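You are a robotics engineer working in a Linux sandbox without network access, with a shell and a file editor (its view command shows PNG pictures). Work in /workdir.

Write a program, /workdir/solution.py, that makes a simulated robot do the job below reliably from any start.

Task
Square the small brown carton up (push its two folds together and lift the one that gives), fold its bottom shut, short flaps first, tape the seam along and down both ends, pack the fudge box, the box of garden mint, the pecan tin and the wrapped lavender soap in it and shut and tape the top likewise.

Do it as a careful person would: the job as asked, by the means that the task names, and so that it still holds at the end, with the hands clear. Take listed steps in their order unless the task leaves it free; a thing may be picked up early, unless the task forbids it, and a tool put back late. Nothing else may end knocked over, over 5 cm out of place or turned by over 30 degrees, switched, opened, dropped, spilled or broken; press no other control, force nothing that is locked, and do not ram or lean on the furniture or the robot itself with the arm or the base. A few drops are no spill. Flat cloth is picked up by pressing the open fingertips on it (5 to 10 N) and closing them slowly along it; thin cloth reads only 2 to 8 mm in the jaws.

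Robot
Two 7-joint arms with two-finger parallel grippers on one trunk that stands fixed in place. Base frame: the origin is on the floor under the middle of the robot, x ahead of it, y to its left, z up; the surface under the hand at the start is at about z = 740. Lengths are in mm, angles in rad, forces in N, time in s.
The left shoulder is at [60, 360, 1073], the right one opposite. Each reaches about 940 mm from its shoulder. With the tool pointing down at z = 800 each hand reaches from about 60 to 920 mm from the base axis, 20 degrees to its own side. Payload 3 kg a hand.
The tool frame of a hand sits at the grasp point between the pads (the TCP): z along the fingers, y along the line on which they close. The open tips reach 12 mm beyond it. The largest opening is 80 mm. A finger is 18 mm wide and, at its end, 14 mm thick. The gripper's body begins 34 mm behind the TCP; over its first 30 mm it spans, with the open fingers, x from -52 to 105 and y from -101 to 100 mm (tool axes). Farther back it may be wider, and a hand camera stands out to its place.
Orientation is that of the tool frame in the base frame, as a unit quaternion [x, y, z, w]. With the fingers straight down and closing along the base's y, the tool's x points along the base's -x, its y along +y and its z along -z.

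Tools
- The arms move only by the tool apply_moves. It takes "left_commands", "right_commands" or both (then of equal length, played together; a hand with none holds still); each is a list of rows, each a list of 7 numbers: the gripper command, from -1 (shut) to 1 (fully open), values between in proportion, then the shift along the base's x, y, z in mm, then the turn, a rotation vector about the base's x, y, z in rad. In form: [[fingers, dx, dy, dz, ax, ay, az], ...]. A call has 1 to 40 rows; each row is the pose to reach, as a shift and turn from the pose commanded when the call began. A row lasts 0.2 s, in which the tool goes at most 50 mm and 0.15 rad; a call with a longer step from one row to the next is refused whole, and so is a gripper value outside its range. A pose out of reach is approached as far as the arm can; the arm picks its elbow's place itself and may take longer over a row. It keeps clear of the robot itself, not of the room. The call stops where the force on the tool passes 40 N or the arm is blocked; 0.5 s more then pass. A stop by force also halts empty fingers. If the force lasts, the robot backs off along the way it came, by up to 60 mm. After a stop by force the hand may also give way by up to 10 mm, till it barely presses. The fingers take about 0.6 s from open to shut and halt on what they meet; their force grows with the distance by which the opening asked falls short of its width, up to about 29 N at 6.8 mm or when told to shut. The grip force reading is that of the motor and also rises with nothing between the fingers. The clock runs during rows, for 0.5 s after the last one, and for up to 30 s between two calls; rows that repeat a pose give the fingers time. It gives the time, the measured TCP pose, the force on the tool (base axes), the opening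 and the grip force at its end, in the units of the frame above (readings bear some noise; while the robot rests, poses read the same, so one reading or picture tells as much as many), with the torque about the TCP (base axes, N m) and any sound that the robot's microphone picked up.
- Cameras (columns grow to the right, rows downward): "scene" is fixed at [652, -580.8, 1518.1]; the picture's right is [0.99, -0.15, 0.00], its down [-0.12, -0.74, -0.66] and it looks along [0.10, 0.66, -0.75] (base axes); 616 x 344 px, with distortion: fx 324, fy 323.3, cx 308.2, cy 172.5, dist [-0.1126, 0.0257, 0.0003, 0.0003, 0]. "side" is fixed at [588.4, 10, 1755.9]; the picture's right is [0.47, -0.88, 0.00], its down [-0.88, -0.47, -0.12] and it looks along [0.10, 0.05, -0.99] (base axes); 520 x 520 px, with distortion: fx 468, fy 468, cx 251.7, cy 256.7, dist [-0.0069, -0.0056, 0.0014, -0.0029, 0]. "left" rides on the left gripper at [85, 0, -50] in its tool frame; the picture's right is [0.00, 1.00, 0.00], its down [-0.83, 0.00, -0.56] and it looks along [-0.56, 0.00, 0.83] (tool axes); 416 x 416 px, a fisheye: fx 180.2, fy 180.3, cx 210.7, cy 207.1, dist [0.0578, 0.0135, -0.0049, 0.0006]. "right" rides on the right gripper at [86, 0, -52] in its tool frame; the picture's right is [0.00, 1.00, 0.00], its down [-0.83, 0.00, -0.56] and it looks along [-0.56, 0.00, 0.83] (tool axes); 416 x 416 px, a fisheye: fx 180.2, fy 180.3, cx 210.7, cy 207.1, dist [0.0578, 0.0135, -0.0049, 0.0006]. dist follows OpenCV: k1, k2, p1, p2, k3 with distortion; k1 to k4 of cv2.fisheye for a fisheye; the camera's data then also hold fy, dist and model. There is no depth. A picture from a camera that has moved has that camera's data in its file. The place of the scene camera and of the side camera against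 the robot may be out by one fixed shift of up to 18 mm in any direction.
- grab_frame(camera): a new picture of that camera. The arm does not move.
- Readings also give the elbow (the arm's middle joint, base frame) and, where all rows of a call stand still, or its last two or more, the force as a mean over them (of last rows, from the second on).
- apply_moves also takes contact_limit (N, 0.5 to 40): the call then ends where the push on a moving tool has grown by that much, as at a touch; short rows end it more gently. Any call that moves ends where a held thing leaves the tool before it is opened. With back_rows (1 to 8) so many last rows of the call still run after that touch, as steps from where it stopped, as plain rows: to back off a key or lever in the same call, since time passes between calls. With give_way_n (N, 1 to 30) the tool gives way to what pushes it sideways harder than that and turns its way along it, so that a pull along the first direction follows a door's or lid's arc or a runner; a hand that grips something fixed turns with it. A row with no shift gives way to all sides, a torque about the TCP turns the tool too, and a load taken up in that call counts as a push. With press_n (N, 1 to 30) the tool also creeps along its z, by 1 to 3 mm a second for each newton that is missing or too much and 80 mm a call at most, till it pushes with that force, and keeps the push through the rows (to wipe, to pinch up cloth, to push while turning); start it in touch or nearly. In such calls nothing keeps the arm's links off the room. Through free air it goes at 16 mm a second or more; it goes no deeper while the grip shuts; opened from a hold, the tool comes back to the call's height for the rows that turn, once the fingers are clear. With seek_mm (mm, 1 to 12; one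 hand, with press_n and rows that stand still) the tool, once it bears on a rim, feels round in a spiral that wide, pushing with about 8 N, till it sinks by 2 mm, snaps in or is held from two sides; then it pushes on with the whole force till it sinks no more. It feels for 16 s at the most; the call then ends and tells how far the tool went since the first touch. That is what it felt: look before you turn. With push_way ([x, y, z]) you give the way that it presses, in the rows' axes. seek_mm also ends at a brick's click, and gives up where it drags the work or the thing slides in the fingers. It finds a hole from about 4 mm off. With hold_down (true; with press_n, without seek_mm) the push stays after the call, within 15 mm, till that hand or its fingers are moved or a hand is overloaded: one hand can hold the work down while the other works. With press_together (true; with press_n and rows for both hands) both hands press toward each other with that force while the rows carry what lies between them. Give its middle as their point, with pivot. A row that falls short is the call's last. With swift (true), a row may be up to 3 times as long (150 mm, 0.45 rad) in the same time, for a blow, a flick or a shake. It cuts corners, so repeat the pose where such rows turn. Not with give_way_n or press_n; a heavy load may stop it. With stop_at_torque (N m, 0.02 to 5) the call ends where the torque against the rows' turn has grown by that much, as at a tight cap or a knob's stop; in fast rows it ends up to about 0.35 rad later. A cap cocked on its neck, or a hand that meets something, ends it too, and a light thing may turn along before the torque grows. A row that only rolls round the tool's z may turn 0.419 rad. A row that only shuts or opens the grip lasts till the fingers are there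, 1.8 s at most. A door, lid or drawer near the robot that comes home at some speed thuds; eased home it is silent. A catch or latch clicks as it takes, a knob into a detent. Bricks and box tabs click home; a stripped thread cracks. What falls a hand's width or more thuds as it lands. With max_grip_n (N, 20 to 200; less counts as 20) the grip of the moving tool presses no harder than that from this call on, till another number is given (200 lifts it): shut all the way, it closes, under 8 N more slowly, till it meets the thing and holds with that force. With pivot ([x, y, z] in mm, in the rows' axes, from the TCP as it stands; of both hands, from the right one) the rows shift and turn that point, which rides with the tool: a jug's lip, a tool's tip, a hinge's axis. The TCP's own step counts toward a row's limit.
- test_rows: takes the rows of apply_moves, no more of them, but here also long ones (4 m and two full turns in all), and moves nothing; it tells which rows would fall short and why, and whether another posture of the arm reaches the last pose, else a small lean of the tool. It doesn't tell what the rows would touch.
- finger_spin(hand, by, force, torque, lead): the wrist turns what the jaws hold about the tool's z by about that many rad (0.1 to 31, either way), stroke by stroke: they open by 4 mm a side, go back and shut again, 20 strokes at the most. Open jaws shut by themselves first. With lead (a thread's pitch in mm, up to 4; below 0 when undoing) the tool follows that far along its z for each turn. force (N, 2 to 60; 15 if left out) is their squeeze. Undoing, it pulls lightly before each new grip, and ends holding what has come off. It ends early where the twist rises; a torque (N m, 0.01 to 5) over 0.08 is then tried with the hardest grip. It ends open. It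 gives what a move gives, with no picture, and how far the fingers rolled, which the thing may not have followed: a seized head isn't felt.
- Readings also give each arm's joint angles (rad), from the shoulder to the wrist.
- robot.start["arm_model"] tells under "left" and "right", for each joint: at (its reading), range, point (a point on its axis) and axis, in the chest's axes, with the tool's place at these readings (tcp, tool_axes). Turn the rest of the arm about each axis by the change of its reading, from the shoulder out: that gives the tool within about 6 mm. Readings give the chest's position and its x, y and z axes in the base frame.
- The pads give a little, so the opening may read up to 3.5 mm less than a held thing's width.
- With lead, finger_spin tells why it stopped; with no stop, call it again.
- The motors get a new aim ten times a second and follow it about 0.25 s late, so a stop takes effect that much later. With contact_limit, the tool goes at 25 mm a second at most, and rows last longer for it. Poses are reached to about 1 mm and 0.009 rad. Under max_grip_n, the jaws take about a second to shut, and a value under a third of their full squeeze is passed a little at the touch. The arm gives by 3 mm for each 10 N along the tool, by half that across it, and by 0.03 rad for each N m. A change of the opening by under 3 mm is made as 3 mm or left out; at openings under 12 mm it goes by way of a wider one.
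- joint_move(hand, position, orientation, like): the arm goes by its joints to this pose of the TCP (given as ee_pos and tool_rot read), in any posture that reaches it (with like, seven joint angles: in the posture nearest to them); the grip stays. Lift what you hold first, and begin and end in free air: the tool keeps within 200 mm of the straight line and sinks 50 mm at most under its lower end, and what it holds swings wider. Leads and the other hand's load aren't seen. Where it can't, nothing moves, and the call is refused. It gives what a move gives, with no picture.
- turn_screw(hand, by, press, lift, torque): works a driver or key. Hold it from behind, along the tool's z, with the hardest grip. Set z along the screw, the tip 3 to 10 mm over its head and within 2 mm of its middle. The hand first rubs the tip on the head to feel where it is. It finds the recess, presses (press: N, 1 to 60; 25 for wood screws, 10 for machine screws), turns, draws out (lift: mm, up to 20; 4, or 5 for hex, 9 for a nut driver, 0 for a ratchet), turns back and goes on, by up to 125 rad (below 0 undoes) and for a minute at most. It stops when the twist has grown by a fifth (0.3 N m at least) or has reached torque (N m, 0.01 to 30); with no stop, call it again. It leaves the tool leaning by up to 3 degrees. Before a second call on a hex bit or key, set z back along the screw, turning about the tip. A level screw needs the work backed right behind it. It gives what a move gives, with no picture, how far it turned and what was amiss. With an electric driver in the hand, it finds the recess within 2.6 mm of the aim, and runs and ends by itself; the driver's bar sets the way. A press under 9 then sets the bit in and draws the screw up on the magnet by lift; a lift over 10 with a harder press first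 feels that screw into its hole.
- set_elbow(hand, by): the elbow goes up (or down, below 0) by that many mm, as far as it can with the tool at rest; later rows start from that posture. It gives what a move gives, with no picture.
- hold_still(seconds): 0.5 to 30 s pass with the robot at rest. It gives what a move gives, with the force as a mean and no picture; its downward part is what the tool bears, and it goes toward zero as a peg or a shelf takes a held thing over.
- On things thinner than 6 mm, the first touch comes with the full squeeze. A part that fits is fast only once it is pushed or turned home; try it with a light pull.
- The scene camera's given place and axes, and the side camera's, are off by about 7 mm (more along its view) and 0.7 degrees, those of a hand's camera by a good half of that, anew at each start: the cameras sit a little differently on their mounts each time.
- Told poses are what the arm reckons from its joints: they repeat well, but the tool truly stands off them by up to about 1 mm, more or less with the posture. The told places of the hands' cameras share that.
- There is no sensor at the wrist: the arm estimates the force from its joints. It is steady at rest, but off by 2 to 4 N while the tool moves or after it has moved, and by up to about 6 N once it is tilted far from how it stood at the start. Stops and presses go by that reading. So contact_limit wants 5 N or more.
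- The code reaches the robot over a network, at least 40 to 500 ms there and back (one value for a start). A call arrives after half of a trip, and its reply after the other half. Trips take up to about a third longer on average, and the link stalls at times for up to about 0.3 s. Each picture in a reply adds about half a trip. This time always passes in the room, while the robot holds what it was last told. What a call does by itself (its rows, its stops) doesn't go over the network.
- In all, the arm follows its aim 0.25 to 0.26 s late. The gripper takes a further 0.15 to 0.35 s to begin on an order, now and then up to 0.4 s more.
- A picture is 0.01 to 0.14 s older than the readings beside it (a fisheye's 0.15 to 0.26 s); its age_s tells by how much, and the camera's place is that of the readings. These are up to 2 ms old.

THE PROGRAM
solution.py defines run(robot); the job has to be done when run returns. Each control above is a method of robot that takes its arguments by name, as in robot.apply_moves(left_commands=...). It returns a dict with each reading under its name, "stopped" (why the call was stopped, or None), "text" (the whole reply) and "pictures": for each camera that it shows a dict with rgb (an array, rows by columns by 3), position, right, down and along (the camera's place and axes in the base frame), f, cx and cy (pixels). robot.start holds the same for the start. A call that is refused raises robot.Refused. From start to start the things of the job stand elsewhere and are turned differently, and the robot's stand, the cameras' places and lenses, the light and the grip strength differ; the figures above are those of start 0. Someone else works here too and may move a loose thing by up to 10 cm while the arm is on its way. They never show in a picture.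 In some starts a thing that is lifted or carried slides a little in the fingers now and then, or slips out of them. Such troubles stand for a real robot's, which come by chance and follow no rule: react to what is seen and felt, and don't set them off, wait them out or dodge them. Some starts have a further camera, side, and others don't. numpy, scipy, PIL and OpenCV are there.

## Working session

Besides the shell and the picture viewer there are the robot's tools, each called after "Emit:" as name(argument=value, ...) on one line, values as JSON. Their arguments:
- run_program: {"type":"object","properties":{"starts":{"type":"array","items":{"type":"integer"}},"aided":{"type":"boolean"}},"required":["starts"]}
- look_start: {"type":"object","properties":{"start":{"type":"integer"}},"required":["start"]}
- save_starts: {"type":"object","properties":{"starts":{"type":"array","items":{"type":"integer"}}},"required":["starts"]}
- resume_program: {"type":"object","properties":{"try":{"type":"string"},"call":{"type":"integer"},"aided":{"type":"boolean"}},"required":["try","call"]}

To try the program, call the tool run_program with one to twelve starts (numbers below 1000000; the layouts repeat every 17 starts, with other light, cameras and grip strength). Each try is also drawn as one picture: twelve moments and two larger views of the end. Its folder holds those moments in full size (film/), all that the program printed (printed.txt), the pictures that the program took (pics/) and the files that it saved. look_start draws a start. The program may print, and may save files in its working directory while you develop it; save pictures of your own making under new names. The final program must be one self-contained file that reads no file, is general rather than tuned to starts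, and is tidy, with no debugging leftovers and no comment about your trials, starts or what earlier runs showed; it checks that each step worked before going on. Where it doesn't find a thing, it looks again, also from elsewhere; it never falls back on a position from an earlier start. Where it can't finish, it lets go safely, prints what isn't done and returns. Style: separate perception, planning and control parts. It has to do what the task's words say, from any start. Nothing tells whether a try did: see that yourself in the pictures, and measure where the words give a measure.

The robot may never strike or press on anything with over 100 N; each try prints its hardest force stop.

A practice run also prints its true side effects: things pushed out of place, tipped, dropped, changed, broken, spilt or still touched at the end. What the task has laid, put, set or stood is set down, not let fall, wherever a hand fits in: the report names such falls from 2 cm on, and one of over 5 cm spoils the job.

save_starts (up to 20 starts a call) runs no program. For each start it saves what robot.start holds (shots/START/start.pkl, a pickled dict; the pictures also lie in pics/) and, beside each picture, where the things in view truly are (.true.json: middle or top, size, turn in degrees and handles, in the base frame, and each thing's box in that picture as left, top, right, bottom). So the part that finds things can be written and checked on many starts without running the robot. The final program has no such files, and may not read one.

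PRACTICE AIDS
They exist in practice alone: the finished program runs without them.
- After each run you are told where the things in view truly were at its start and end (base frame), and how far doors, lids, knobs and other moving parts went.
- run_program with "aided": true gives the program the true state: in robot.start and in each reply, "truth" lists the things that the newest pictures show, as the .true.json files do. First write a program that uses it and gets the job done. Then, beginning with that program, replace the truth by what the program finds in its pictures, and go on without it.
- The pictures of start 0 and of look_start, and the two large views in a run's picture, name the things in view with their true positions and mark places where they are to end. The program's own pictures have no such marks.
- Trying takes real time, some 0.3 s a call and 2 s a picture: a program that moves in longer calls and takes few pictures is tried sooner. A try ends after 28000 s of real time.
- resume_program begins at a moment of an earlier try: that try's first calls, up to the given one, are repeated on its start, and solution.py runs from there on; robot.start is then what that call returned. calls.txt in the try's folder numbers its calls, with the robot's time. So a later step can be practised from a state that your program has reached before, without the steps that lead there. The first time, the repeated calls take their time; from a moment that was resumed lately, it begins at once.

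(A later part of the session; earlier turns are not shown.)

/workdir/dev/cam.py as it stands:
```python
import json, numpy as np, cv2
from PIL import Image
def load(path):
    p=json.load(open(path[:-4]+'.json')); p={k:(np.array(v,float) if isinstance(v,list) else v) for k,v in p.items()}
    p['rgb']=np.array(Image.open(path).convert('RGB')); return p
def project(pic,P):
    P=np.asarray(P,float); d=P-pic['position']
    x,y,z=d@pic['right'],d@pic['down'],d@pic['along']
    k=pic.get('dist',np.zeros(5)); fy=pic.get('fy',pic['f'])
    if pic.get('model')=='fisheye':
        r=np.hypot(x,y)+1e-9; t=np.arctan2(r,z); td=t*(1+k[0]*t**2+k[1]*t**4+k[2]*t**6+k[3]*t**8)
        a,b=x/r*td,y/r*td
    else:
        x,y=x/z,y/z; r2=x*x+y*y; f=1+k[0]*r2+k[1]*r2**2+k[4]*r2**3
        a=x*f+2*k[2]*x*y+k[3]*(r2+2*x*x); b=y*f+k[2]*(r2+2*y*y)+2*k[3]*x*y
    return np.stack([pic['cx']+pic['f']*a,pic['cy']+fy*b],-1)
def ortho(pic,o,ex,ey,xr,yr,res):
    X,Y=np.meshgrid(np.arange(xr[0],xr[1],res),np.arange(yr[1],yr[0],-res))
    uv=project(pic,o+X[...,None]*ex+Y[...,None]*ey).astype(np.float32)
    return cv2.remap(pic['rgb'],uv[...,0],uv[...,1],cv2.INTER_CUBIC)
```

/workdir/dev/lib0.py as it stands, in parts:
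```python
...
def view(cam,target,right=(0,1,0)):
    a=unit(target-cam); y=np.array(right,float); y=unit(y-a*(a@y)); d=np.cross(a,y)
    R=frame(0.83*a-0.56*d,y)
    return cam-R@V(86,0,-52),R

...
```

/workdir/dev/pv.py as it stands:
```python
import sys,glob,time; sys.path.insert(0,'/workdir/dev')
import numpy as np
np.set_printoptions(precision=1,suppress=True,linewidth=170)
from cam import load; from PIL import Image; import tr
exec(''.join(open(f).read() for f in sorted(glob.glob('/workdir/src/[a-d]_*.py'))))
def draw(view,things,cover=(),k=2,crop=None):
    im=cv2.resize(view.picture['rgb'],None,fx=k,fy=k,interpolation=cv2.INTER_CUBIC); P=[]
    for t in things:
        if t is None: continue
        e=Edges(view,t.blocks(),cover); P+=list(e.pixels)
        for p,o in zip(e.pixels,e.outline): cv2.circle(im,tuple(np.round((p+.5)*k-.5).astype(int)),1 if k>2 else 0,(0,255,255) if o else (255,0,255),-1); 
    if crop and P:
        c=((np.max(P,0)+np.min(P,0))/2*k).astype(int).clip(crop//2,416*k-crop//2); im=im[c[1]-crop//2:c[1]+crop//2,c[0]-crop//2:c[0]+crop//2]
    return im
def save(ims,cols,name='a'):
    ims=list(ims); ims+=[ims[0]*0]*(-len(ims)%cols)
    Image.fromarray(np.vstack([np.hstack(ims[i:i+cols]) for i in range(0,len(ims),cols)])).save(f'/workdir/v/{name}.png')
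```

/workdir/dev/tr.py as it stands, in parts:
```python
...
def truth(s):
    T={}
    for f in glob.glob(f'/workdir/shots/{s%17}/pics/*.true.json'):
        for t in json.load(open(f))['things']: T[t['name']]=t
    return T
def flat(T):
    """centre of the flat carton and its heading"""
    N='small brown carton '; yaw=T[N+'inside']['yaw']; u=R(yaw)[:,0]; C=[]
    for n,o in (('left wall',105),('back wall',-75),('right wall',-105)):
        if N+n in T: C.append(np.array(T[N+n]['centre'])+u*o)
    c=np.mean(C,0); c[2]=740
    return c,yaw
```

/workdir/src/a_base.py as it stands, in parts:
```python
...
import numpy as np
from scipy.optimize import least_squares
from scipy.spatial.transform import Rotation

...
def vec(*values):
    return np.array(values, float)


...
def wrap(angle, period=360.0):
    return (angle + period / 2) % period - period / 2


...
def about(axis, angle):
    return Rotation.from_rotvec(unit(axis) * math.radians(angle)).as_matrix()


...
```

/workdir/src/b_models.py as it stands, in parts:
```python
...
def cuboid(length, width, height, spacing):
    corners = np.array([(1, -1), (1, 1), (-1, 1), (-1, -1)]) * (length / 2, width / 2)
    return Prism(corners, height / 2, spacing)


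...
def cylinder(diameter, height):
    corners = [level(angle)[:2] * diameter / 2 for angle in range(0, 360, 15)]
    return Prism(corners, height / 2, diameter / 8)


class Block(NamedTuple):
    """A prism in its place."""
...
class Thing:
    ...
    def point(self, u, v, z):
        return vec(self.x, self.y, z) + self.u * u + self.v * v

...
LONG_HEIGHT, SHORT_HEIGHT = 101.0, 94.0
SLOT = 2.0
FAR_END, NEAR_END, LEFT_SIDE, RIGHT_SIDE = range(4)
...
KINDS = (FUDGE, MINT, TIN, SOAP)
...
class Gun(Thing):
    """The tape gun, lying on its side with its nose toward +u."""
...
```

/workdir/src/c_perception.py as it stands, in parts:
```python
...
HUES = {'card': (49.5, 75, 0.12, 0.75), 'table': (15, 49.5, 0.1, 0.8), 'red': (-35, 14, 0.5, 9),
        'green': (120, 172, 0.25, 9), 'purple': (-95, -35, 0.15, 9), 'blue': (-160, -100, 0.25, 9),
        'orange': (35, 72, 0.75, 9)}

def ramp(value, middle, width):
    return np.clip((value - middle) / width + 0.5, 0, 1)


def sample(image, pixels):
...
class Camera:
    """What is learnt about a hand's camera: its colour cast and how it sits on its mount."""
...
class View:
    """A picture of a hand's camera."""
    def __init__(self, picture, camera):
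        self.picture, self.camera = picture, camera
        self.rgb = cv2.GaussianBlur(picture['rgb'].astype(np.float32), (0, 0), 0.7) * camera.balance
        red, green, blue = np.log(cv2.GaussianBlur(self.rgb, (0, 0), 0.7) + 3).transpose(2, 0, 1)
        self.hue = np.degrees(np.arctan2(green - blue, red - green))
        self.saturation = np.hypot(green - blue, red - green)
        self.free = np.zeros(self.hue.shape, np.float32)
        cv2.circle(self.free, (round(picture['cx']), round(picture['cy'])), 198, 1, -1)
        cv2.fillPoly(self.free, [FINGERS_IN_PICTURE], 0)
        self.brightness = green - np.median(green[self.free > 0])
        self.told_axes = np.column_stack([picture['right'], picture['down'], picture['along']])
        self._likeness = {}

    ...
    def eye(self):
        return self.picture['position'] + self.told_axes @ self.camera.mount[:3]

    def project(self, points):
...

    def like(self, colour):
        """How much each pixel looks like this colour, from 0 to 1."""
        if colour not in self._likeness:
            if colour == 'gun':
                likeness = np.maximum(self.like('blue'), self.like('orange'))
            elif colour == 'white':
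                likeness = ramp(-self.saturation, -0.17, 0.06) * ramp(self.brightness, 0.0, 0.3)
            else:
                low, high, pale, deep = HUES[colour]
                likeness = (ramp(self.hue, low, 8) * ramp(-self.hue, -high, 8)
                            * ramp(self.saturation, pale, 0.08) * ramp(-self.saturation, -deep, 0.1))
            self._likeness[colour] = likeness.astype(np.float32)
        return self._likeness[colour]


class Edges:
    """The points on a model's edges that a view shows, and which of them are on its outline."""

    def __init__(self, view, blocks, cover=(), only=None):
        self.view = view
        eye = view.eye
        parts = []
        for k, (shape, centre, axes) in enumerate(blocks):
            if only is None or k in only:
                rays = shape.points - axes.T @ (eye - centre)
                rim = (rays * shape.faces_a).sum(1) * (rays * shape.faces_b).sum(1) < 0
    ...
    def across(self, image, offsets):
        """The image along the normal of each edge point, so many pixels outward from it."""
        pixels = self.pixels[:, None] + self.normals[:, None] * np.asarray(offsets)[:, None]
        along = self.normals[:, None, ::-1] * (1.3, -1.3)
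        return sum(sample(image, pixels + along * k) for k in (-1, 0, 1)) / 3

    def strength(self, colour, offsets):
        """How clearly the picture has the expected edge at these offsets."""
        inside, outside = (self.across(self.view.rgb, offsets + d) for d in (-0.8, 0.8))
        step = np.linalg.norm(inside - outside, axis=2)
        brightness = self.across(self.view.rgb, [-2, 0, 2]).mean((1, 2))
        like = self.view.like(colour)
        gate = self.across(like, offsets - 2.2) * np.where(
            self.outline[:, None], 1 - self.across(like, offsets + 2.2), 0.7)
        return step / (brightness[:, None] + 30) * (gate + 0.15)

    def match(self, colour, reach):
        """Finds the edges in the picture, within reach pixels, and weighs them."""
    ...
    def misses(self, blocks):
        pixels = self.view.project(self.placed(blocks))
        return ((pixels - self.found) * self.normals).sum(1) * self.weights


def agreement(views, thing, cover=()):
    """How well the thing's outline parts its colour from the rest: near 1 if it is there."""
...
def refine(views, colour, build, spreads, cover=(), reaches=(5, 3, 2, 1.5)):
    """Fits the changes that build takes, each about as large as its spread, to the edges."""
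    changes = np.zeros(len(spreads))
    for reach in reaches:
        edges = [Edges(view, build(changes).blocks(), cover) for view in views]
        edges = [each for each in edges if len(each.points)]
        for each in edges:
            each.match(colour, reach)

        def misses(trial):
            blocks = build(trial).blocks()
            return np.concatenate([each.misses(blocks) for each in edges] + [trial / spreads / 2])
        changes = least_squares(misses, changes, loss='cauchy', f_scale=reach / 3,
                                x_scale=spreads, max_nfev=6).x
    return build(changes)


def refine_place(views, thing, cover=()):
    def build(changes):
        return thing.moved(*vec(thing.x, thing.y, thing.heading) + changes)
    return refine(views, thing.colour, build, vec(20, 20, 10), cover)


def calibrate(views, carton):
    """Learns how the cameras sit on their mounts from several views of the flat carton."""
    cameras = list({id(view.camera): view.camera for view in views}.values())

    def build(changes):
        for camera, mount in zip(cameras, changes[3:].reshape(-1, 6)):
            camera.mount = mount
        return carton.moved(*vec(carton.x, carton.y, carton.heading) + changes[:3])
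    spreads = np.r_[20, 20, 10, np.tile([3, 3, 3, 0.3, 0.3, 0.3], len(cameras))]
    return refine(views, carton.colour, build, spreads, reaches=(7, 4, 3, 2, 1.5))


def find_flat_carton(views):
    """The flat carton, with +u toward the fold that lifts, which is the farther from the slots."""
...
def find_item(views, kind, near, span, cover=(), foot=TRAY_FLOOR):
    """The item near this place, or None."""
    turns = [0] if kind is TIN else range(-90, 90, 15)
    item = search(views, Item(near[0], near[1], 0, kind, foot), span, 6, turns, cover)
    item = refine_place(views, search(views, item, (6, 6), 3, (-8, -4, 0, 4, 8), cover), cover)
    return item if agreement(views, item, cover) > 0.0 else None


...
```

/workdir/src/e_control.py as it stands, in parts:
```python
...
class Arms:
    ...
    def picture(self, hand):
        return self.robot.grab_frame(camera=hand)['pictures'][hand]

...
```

View /workdir/v/a.png

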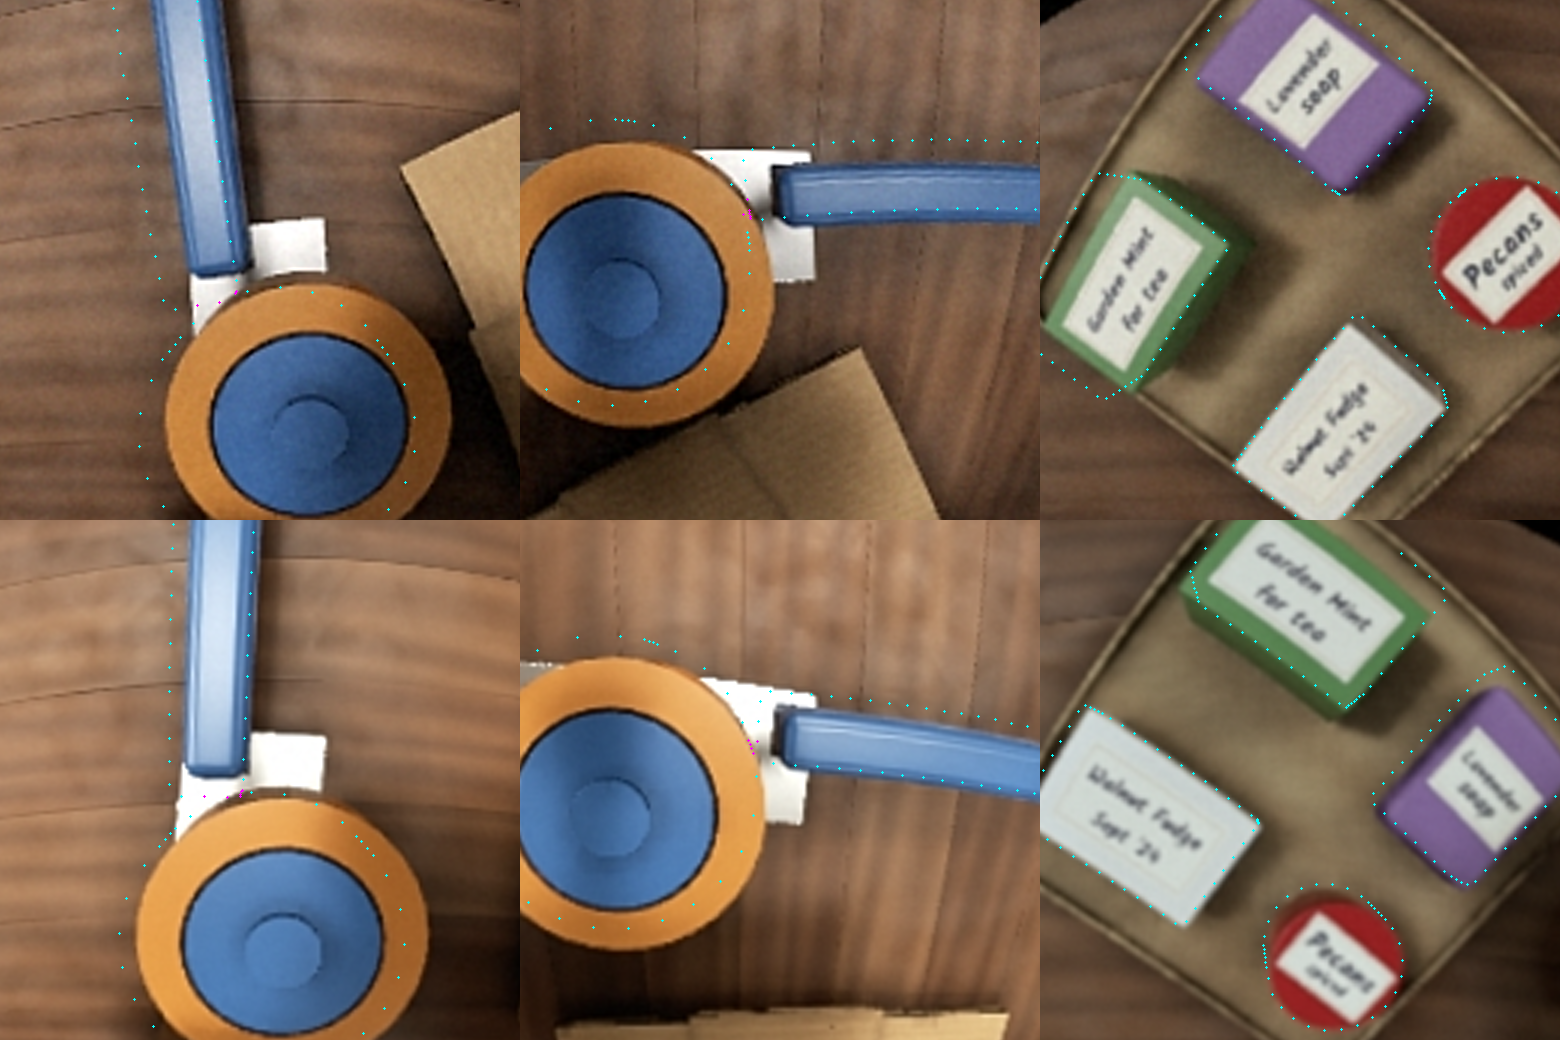

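```bash
cd /workdir; python - <<'E'
s=open('src/c_perception.py').read()
s=s.replace("'green': (120, 172, 0.25, 9)","'green': (92, 175, 0.15, 9)")
old=s[s.index("    def like(self, colour):"):s.index("class Edges:")]
new='''    def like(self, colour):
        """How much each pixel looks like a thing of this colour, from 0 to 1."""
        if colour not in self._likeness:
            white = ramp(-self.saturation, -0.17, 0.06) * ramp(self.brightness, 0.0, 0.3)
            if colour == 'gun':
                likeness = np.maximum(self._tinted('blue'), self._tinted('orange'))
            elif colour == 'white':
                likeness = white
            else:
                likeness = self._tinted(colour)
            if colour in LABELLED:
                core = cv2.erode(likeness, np.ones((3, 3)))
                likeness = np.maximum(likeness, cv2.morphologyEx(
                    np.maximum(likeness, white * cv2.dilate(core, np.ones((17, 17)))),
                    cv2.MORPH_CLOSE, np.ones((5, 5))))
            self._likeness[colour] = likeness
        return self._likeness[colour]

    def _tinted(self, colour):
        low, high, pale, deep = HUES[colour]
        return (ramp(self.hue, low, 8) * ramp(-self.hue, -high, 8)
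                * ramp(self.saturation, pale, 0.08) * ramp(-self.saturation, -deep, 0.1))


'''
s=s.replace(old,new).replace("\n\n\ndef ramp(","\nLABELLED = ('red', 'green', 'purple')\n\n\ndef ramp(")
open('src/c_perception.py','w').write(s)
s=open('src/b_models.py').read()
s=s.replace("SLOT = 2.0","SLOT = 3.5")
open('src/b_models.py','w').write(s)
E
cat > dev/cal.py <<'E'
from pv import *
import json
def calib_runs():
  for r in ['runs/065_start1']+sorted(glob.glob('runs/066_*')):
    T=json.load(open(r+'/truth.json')); fs=[f for f in sorted(glob.glob(r+'/pics/*.png')) if '/000_' not in f]
    cams={}; V=[]
    for f in fs:
        p=load(f); h=f[-8:]; V.append(View(p,cams.setdefault(h,Camera(p))))
    c=find_flat_carton(V[:2]); c=calibrate(V[:8],c)
    yield r,T,V,c,cams
E
cat > dev/t.py <<'E'
from cal import *
class Free:
    def __init__(s,f,x): s.f,s.x=f,x
    def blocks(s): return s.f(s.x)
def stretch(b,k): return b._replace(axes=b.axes*k)
for r,T,V,c,cams in calib_runs():
    C,yw=tr.flat(T)
    print(r[5:],'flat',vec(c.x-C[0],c.y-C[1],c.heading-yw),'%.2f'%agreement(V[:8],c),*[np.round(k.mount,1).tolist() for k in cams.values()])
    res={}
    for v in V[2:8]:
        e=Edges(v,c.blocks()); e.match('card',2); mm=((e.found-e.pixels)*e.normals).sum(1)/np.linalg.norm(v.project(e.points+e.out)-e.pixels,axis=1)
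        for b,o,m,ou,w in zip(e.block,e.outline,mm,e.out,e.weights):
            if o and w>.7: res.setdefault((int(b) if b<4 else int(4+b%4),'u' if abs(ou@c.u)>abs(ou@c.v) else 'v'),[]).append(m)
    print('    ',' '.join('%d%s:%.1f'%(*k,np.median(x)) for k,x in sorted(res.items()) if len(x)>9))
    t=T['blue tape gun']; g=Gun(*t['centre'][:2],t['yaw']); A=about(Z,g.heading)
    def gb(x): return [Block(cylinder(106,50),g.point(37+x[0],11+x[1],769+x[3]),A*[1+x[2]/106,1+x[2]/106,1]),Block(cuboid(135,22,30,8),g.point(-85+x[4],-15+x[5],769+x[6]),about(Z,g.heading+x[9])*[1+x[7]/135,1+x[8]/22,1])]
    o=refine([V[9],V[11],V[1]],'gun',lambda x:Free(gb,x),np.ones(10)*8,reaches=(6,4,3,2,1.5)); out='     gun %s'%o.x
    for k in KINDS:
        t=T[k.name]; i=find_item(V[8::2],k,t['centre'],(60,60)); b=i.blocks()[0]
        o=refine(V[8::2],k.colour,lambda x:Free(lambda x:[Block(b.shape,b.centre+[x[0],x[1],x[4]/2],b.axes*[1+x[2]/k.length,1+x[3]/k.width,1+x[4]/k.height])],x),np.ones(5)*5)
        out+='\n        %s %s %.2f free %s %s'%(k.name[:3],vec(i.x-t['centre'][0],i.y-t['centre'][1],wrap(i.heading-t['yaw'],90)),agreement(V[8::2],i),vec(i.x-t['centre'][0],i.y-t['centre'][1])+o.x[:2],o.x[2:])
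    print(out)
E
python dev/t.py
```

```text
065_start1 flat [-1.8  0.4 -0. ] 0.94 [-0.1, -1.0, -1.8, -0.7, 0.2, -0.2] [0.7, -6.5, -0.2, -0.3, 0.1, 0.6]
     0u:-0.6 1u:0.0 2u:0.0 3u:-0.5 4u:-1.4 5u:-0.3 5v:0.4 6u:-0.4 6v:0.3 7u:-0.9 7v:-0.2
     gun [-2.1  1.2  0.7  0.2  1.   0.6 -1.1 -1.  -2.6 -0.2]
        fud [-1.1 -0.6 -0.6] 0.99 free [-0.3 -0.5] [-0.   0.3  0.1]
        box [-1.4  0.2 -0.2] 0.98 free [-1.9  0.7] [-1.8 -0.   1.5]
        pec [ -0.3  -0.4 -41.1] 0.74 free [-0.3 -0.4] [-0. -0. -0.]
        wra [-0.1 -0.  -0.9] 0.85 free [ 1.7 -0.6] [ 3.5 -3.8 -3.1]
066_start27 flat [ 0.  -0.1  0.4] 0.77 [5.7, 3.2, 6.3, 0.1, 0.1, -0.0] [-3.7, 6.2, -6.9, 0.4, 0.3, -0.1]
     0u:0.6 1u:0.2 2u:0.4 3u:0.8 4u:-0.3 5u:0.3 5v:0.7 6u:0.0 6v:0.6 7u:0.0 7v:0.0
     gun [-1.4 -2.7 -3.3 12.2  0.8 -2.8  1.4 -1.3 -1.7  0.4]
        fud [ 1.1 -1.   2.1] 0.90 free [-0.1  1. ] [-3.3 -1.4  6.2]
        box [ 1.6 -0.1 -0.1] 0.95 free [3.2 6. ] [-2.2 -5.2 10.4]
        pec [ 1.3  1.1 10. ] 0.90 free [-0.2  0.3] [-7.  -3.4  8.9]
        wra [-1.6 -1.1 -0.6] 0.77 free [5.4 0.8] [-0.1 -5.6  7.7]
066_start33 flat [-0.9  0.7  0.2] 0.90 [1.8, 0.3, 1.8, -0.3, 0.1, 0.0] [-0.5, -1.6, 5.7, -0.2, 0.2, 0.0]
     1u:-0.6 2u:0.0 5u:0.0 5v:0.5 6u:0.0 6v:0.0 7v:-0.4
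     gun [-1.   0.9  1.7 -0.6  0.8 -1.1 -3.1 -1.  -1.3  0.7]
        fud [-1.9  0.2  0.4] 0.97 free [-1.9  0.2] [-0. -0. -0.]
        box [-1.8  0.1 -0.6] 0.98 free [-1.1  0.1] [-1.3 -0.8  0.2]
        pec [ -2.   -0.3 -26.3] 0.87 free [-2.  -0.3] [-0.  0.  0.]
        wra [-2.1  0.4 -0.2] 0.85 free [-2.1  0.4] [-0. -0. -0.]
066_start5 flat [-0.2 -1.1 -0.4] 0.91 [2.5, -0.0, 1.0, -0.2, -0.1, 0.1] [1.2, -1.9, 0.9, -0.2, -0.0, 0.2]
     0u:-0.5 1u:-0.4 2u:0.0 3u:-0.7 4u:-1.0 5u:0.0 5v:0.0 6u:-0.5 6v:0.4 7u:-0.9 7v:-0.3
     gun [-3.1 -0.6  1.5  0.   1.6  1.8 -0.1  2.8 -4.6  0.3]
        fud [-0.7 -2.4 -0.9] 0.98 free [-0.8 -2.2] [-0.1 -0.2 -1.2]
        box [-0.5 -0.3 -0.6] 0.93 free [-0.1  0. ] [ 0.   0.  -0.9]
        pec [ 0.2 -2.1 21.1] 0.96 free [ 0.2 -2.1] [-0. -0.  0.]
        wra [-2.1 -3.3 -1. ] 0.73 free [-2.1 -3.3] [-0. -0. -0.]
066_start8 flat [ 0.3 -0.5 -0.4] 0.82 [2.3, 6.7, -5.5, -0.0, -0.3, -0.0] [0.8, 2.3, 4.5, 0.2, 0.2, 0.1]
     0u:0.9 1u:-0.3 2u:0.9 3u:0.5 4u:0.0 5u:0.5 5v:1.4 6u:0.0 6v:1.0 7u:0.3 7v:0.0
     gun [-0.8 -3.2 -1.1  7.3  0.   0.   0.   0.   0.   0. ]
        fud [ 2.4  2.  -0.3] 0.79 free [1.9 5. ] [-5.4 -3.8 15. ]
        box [ 1.9  2.  -0.8] 0.72 free [7.3 0.7] [-5.8 -5.8 15.7]
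        pec [-0.7 -0.1 35.7] 0.79 free [-1.1 -0.5] [-0.3 -0.8  1.5]
        wra [-3.2  1.1 -1.3] 0.55 free [-3.2  1.1] [-0. -0. -0.]
```

```bash
cd /workdir; python - <<'E'
s=open('src/c_perception.py').read()
old=s[s.index("        def misses(trial):"):s.index("    return build(changes)\n\n\ndef refine_place")]
new='''        def misses(trial):
            blocks = build(trial).blocks()
            return np.concatenate([each.misses(blocks) for each in edges] + [np.zeros(0)])
        base = misses(changes)
        slopes = np.column_stack([(misses(changes + nudge) - base) * 100
                                  for nudge in np.diag(spreads / 100)])
        step = np.zeros(len(spreads))
        for _ in range(8):
            weighted = slopes.T / (1 + ((base + slopes @ step) * 3 / reach) ** 2)
            step = -np.linalg.solve(weighted @ slopes + np.eye(len(step)),
                                    weighted @ base + changes / spreads)
        changes = changes + step * spreads
'''
s=s.replace(old,new).replace("reaches=(7, 4, 3, 2, 1.5)","reaches=(8, 6, 4, 3, 2, 1.5)")
open('src/c_perception.py','w').write(s)
s=open('src/a_base.py').read()
s=s.replace("from scipy.optimize import least_squares\n","")
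open('src/a_base.py','w').write(s)
E
python dev/t.py
```

```text
065_start1 flat [-2.   0.5  0. ] 0.94 [-0.1, -0.8, -1.9, -0.6, 0.2, -0.2] [0.6, -5.7, -0.4, -0.2, 0.1, 0.5]
     0u:-0.6 1u:-0.4 2u:0.0 3u:-0.5 4u:-1.5 5u:-0.3 5v:0.4 6u:-0.5 6v:0.0 7u:-0.9 7v:-0.2
     gun [-2.   1.2  0.6  0.8  1.   0.6 -0.5 -0.8 -2.6 -0.2]
        fud [-1.1 -0.6 -0.5] 0.99 free [-0.5 -0.5] [-0.   0.3  0. ]
        box [-1.5  0.3 -0.2] 0.98 free [-1.8  0.9] [-1.8  0.1  1.3]
        pec [ 0.  -1.5 -1.3] 0.77 free [-0.7 -1.4] [-0.3  0.3  0. ]
        wra [-0.1  0.  -0.8] 0.84 free [-0.3  0.4] [-0.4 -1.4 -0. ]
066_start27 flat [ 0.1 -0.4  0.4] 0.75 [5.9, 3.5, 6.1, 0.1, 0.1, 0.0] [-3.5, 4.2, -5.6, 0.2, 0.3, -0.1]
     0u:0.3 1u:0.8 2u:0.9 3u:0.9 4u:-0.3 5u:0.3 5v:0.9 6u:0.5 6v:0.5 7u:0.0 7v:0.0
     gun [-1.  -2.3 -1.3  6.7  0.1 -2.7  0.5 -4.5 -2.9  0. ]
        fud [ 1.4 -1.1  2.3] 0.88 free [0.2 0.4] [-2.  -0.7  4.5]
        box [ 1.7 -0.1 -0. ] 0.93 free [2.4 3. ] [-1.4 -3.1  5.6]
        pec [  1.3   0.7 -32.1] 0.92 free [ 0.9 -1.3] [-2.1 -1.7  6.8]
        wra [-1.4 -1.3 -0.7] 0.78 free [-0.1 -1.7] [ 0.2 -0.4 -0.8]
066_start33 flat [-0.9  0.7  0.2] 0.90 [1.7, 0.4, 1.8, -0.2, 0.2, 0.0] [-0.4, -1.5, 5.6, -0.2, 0.2, 0.0]
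     1u:-0.6 2u:0.0 5u:0.0 5v:0.5 6u:0.0 6v:0.0 7v:-0.4
     gun [-1.2  0.8  1.5  0.  -1.  -1.4 -2.3 -2.6 -3.1  0.3]
        fud [-1.9  0.2  0.3] 0.97 free [-2.2  0.6] [-0.9 -0.1  0.3]
        box [-1.8  0.1 -0.7] 0.98 free [-1.1  0.1] [-1.2 -0.4 -0. ]
        pec [-1.4 -0.2 44.6] 0.87 free [-1.6 -0.1] [-1.2 -0.1 -1.2]
        wra [-2.2  0.4 -0.1] 0.86 free [-2.2  0.4] [0. 0. 0.]
066_start5 flat [-0.2 -1.1 -0.4] 0.91 [2.4, -0.1, 1.0, -0.2, -0.1, 0.1] [1.1, -1.8, 0.8, -0.2, -0.0, 0.2]
     0u:-0.5 1u:-0.4 2u:0.0 3u:-0.7 4u:-1.0 5u:0.0 5v:0.0 6u:-0.5 6v:0.4 7u:-0.9 7v:-0.3
     gun [-3.1 -0.7  1.3  0.4  2.2  2.5  3.5  0.4 -1.4 -2.5]
        fud [-0.7 -2.4 -0.8] 0.98 free [-0.9 -2.2] [-0.2 -0.5 -0.7]
        box [-0.6 -0.3 -0.6] 0.92 free [-0.6 -0. ] [-0.1  0.  -0.4]
        pec [-0.1 -1.8 42.3] 0.96 free [ 0.4 -2. ] [-1.4 -1.3  0.2]
        wra [-2.3 -3.2 -1.2] 0.72 free [-2.6 -3.6] [-0.3  0.1 -0. ]
066_start8 flat [ 0.3 -0.4 -0.4] 0.81 [2.0, 6.2, -5.4, -0.1, -0.3, -0.0] [0.9, 2.5, 4.3, 0.2, 0.2, 0.1]
     0u:0.9 1u:0.0 2u:0.9 3u:0.6 4u:0.0 5u:0.5 5v:1.4 6u:0.1 6v:1.0 7u:0.4 7v:0.0
     gun [-0.9 -3.2 -1.   7.4 -0.4 -3.4  2.9 -3.6 -1.5 -0.9]
        fud [ 0.  -0.9 -0. ] 0.86 free [1.9 3. ] [-1.4 -1.1  4.2]
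        box [ 1.7  1.5 -0.7] 0.73 free [4.2 0.6] [-2.3 -4.2  8.7]
        pec [-0.1 -0.8 34.5] 0.77 free [-0.8 -0.6] [-0.8 -0.3 -0.4]
        wra [-3.3  1.  -1.4] 0.56 free [-2.1 -0.1] [-0.  -1.6  2.4]
```

```bash
cd /workdir; cat > dev/t.py <<'E'
from cal import *
ims=[]
for r,T,V,c,cams in calib_runs():
    print(r[5:],V[0].picture['f'],[v.picture['age_s'] for v in V[:2]],' '.join('%s%.2f'%(vec(k.x-c.x,k.y-c.y,k.heading-c.heading),agreement([v],c)) for v in V[:8] for k in [refine_place([v],c)]))
    if r.endswith('t27'): ims=[draw(v,[c],k=2)[:560,100:-100] for v in V[2:8]]
save(ims[0::2]+ims[1::2],3)
E
python dev/t.py
```

```text
065_start1 180.2 [0.168, 0.175] [-0.2 -1.5  0. ]0.91 [-0.4 -0.4 -0.1]0.96 [0.8 0.2 0. ]0.94 [-0.   1.   0.1]0.97 [ 3.3 -1.1  0.3]0.89 [ 0.2  0.5 -0.1]0.97 [-0.1 -0.5 -0. ]0.94 [-0.3  0.7 -0. ]0.97
066_start27 180.2 [0.224, 0.178] [ 0.3 -0.1 -0. ]0.67 [ 1.  -0.7 -0.1]0.73 [-0.1  0.3 -0.1]0.90 [ 0.  -0.5  0.2]0.76 [-0.7  0.5  0.1]0.77 [-0.4 -1.3  0.1]0.60 [ 0.   1.  -0.1]0.75 [ 0.4 -0.5  0.2]0.80
066_start33 180.2 [0.218, 0.153] [-0.2 -0.7  0. ]0.89 [-0.3  0.1  0. ]0.92 [ 0.5 -0.2  0.1]0.87 [ 0.2  0.2 -0.1]0.93 [ 0.  -0.1  0.1]0.97 [ 0.2  0.  -0.1]0.85 [-0.1  0.1 -0. ]0.88 [-0.   0.2  0. ]0.89
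066_start5 180.2 [0.205, 0.247] [-0.8 -0.5  0. ]0.95 [ 0.  -0.2 -0.1]0.93 [-0.2 -1.2  0.3]0.90 [-0.3  0.5 -0.3]0.94 [0.9 0.4 0.2]0.81 [ 0.5  0.6 -0. ]0.91 [-0.1 -0.1 -0.1]0.93 [-1.9  2.9  0.1]0.90
066_start8 180.2 [0.224, 0.174] [-0.3  0.3 -0.2]0.74 [ 0.5 -1.6 -0.2]0.81 [-1.4  0.  -0.1]0.93 [-0.7 -0.2 -0.1]0.88 [-0.4  0.6  0. ]0.82 [-0.5 -1.2  0.2]0.74 [ 1.   1.3 -0.2]0.69 [ 0.1 -0.5  0. ]0.85
```

View /workdir/v/a.png

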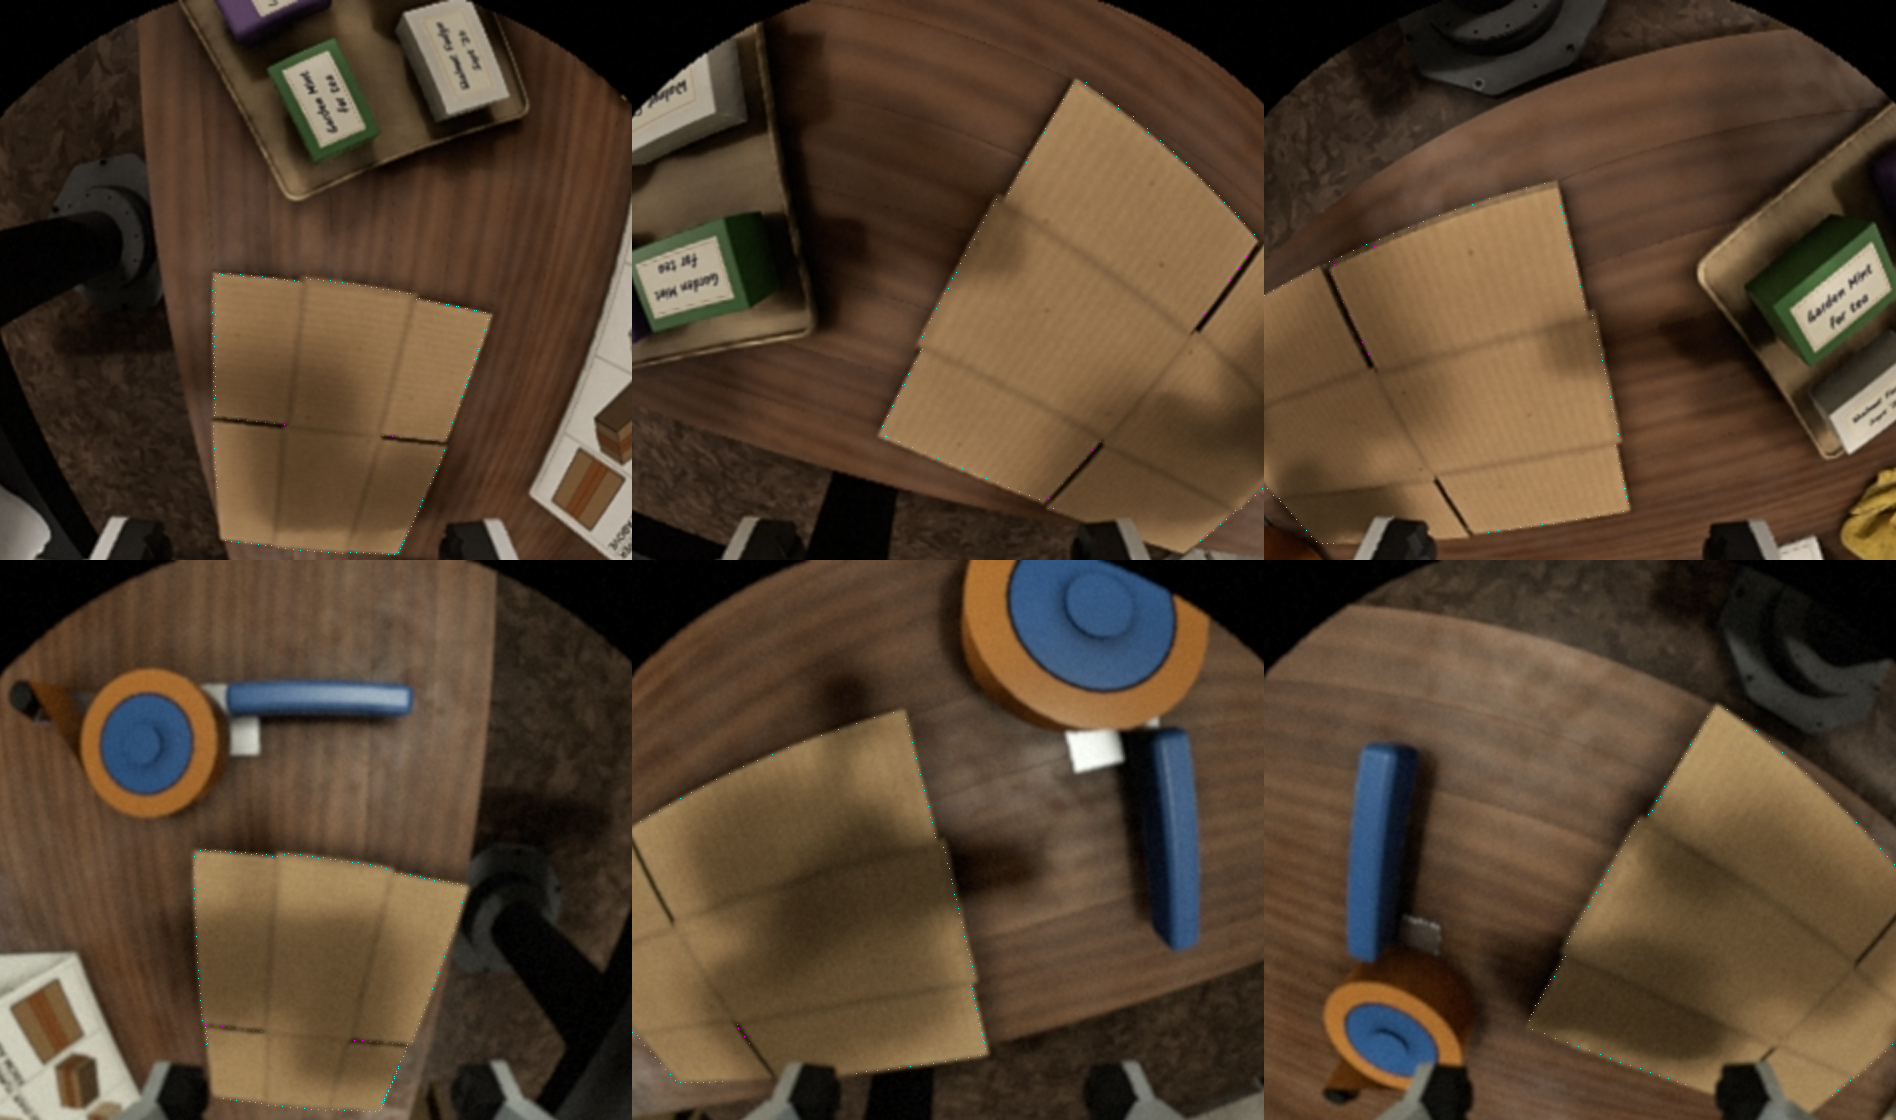

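```bash
cd /workdir; python - <<'E'
s=open('src/c_perception.py').read()
s=s.replace("""        inside, outside = (self.across(self.view.rgb, offsets + d) for d in (-0.8, 0.8))
        step = np.linalg.norm(inside - outside, axis=2)
        best = np.where""","""        inside, outside = (self.across(self.view.light, offsets + d) for d in (-0.8, 0.8))
        step = np.linalg.norm(inside - outside, axis=2)
        best = np.where""")
s=s.replace("        self.hue = ","        self.light = cv2.GaussianBlur(picture['rgb'].astype(np.float32) ** GAMMA, (0, 0), 0.7)\n        self.hue = ")
s=s.replace("LABELLED = (","GAMMA = 2.2\nLABELLED = (")
open('src/c_perception.py','w').write(s)
E
cat > dev/t.py <<'E'
from cal import *
import pv
class Free:
    def __init__(s,f,x): s.f,s.x=f,x
    def blocks(s): return s.f(s.x)
for pv.GAMMA in (1,2.2,3):
 print('gamma',pv.GAMMA)
 for r,T,V,c,cams in calib_runs():
    C,yw=tr.flat(T); res={}
    for v in V[2:8]:
        e=Edges(v,c.blocks()); e.match('card',2); mm=((e.found-e.pixels)*e.normals).sum(1)
        for b,o,m,ou,w in zip(e.block,e.outline,mm,e.out,e.weights):
            if o and w>.7: res.setdefault('wall' if b<4 else 'side' if abs(ou@c.u)>abs(ou@c.v) else 'tip',[]).append(m)
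    t=T['blue tape gun']; g=Gun(*t['centre'][:2],t['yaw']); A=about(Z,g.heading)
    def gb(x): return [Block(cylinder(106,50),g.point(37+x[0],11+x[1],769+x[3]),A*[1+x[2]/106,1+x[2]/106,1]),Block(cuboid(135,22,30,8),g.point(-85+x[4],-15+x[5],769+x[6]),about(Z,g.heading+x[9])*[1+x[7]/135,1+x[8]/22,1])]
    o=refine([V[9],V[11],V[1]],'gun',lambda x:Free(gb,x),np.ones(10)*8,reaches=(6,4,3,2,1.5)); H=[]
    for k in KINDS[:3]:
        t=T[k.name]; i=find_item(V[8::2],k,t['centre'],(12,12)); b=i.blocks()[0]
        H.append(refine(V[8::2],k.colour,lambda x:Free(lambda x:[Block(b.shape,b.centre+x,b.axes)],x),np.ones(3)*5).x[2])
    print(r[14:],vec(c.x-C[0],c.y-C[1],c.heading-yw),*[k.mount for k in cams.values()],' '.join('%s %.1f'%(k,np.mean(np.clip(x,-1.5,1.5))) for k,x in sorted(res.items())),'gun',o.x[:4],'items',vec(*H))
E
python dev/t.py
```

```text
gamma 1
1 [-2.   0.4  0. ] [-0.1 -0.8 -1.9 -0.7  0.2 -0.2] [ 0.6 -5.7 -0.5 -0.2  0.1  0.5] side -0.4 tip -0.1 wall -0.3 gun [-2.   1.2  0.7  0.7] items [-4.1  0.5 -7. ]
27 [ 0.1 -0.3  0.4] [ 5.8  3.4  6.1  0.1  0.1 -0. ] [-3.5  4.3 -5.6  0.2  0.3 -0.1] side 0.1 tip 0.2 wall 0.3 gun [-1.1 -2.3 -1.5  7.2] items [0.7 0.7 2.5]
33 [-0.9  0.7  0.2] [ 1.7  0.4  1.8 -0.3  0.2  0. ] [-0.4 -1.5  5.6 -0.2  0.2  0. ] side 0.0 tip -0.1 wall -0.2 gun [-1.   0.9  1.8 -0.5] items [-2.1 -2.4 -3.2]
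5 [-0.3 -1.1 -0.4] [ 2.4 -0.   1.  -0.2 -0.1  0. ] [ 1.1 -1.8  0.9 -0.2 -0.   0.2] side -0.4 tip 0.1 wall -0.3 gun [-3.1 -0.7  1.3  0.6] items [-2.  -3.9 -2.6]
8 [ 0.3 -0.4 -0.4] [ 1.9  6.2 -5.3 -0.1 -0.3 -0. ] [0.9 2.5 4.3 0.2 0.2 0.1] side 0.2 tip 0.4 wall 0.3 gun [-0.9 -3.2 -1.2  7.6] items [-1.  -2.7 -2.4]
gamma 2.2
1 [-2.2  0.8  0.1] [-0.3 -1.3 -2.2 -0.7  0.2 -0.2] [ 0.5 -5.5 -1.4 -0.2  0.1  0.4] side -0.5 tip -0.1 wall -0.4 gun [-2.1  1.1  0.8  0.2] items [-5.6 -3.  -8. ]
27 [ 0.2 -0.3  0.4] [ 5.7  3.3  5.7  0.1  0.2 -0. ] [-3.9  4.3 -6.5  0.2  0.3 -0. ] side -0.0 tip 0.2 wall 0.2 gun [-0.6 -2.7 -0.9  5.3] items [-1.6  0.5  1.1]
33 [-0.5  1.   0.1] [ 1.8  0.1  1.9 -0.3  0.2 -0.1] [-0.5 -1.3  5.1 -0.2  0.1  0.2] side -0.0 tip -0.2 wall -0.3 gun [-1.2  0.7  1.6 -0.9] items [-3.7 -3.  -2.3]
5 [-0.3 -1.3 -0.4] [ 2.6  0.1  0.4 -0.3 -0.1  0. ] [ 1.1 -2.4  0.6 -0.3 -0.   0.3] side -0.4 tip 0.1 wall -0.3 gun [-3.2 -1.2  1.1 -0. ] items [-3.3 -3.8 -2.4]
8 [ 0.3 -0.7 -0.4] [ 2.3  6.  -5.9 -0.2 -0.3 -0. ] [0.5 1.4 4.7 0.1 0.3 0.2] side 0.1 tip 0.2 wall 0.3 gun [-0.2 -3.2 -0.3  4.2] items [-3.3 -1.6 -0.8]
gamma 3
1 [-2.3  1.2  0.1] [-1.  -1.3 -2.5 -0.6  0.3 -0.2] [ 0.4 -5.  -2.1 -0.2  0.1  0.4] side -0.5 tip -0.1 wall -0.4 gun [-2.1  1.   0.8  0.3] items [-6.5 -3.4 -7.9]
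27 [ 0.2 -0.3  0.5] [ 5.6  3.2  5.4  0.1  0.2 -0.1] [-3.8  4.2 -7.1  0.2  0.3 -0.1] side -0.1 tip 0.2 wall 0.1 gun [-0.4 -2.5 -0.4  4.1] items [-1.9  0.2  1.5]
33 [-0.3  1.3  0.1] [ 1.9 -0.   1.9 -0.3  0.2 -0.1] [-0.5 -1.1  4.7 -0.2  0.1  0.2] side -0.0 tip -0.2 wall -0.4 gun [-1.3  0.4  1.1 -0.4] items [-4.5 -3.  -2.6]
5 [-0.3 -1.4 -0.4] [ 2.7  0.1  0.1 -0.3 -0.1  0. ] [ 1.1 -2.6  0.4 -0.3 -0.1  0.3] side -0.4 tip 0.1 wall -0.4 gun [-3.  -1.3  1.4 -0.9] items [-4.3 -3.4 -2.1]
8 [ 0.3 -0.8 -0.4] [ 2.2  5.8 -6.3 -0.2 -0.2 -0. ] [0.2 1.1 4.7 0.1 0.3 0.2] side 0.1 tip 0.2 wall 0.2 gun [-0.  -3.2  0.   3.1] items [-4.4  1.4 -0.9]
```

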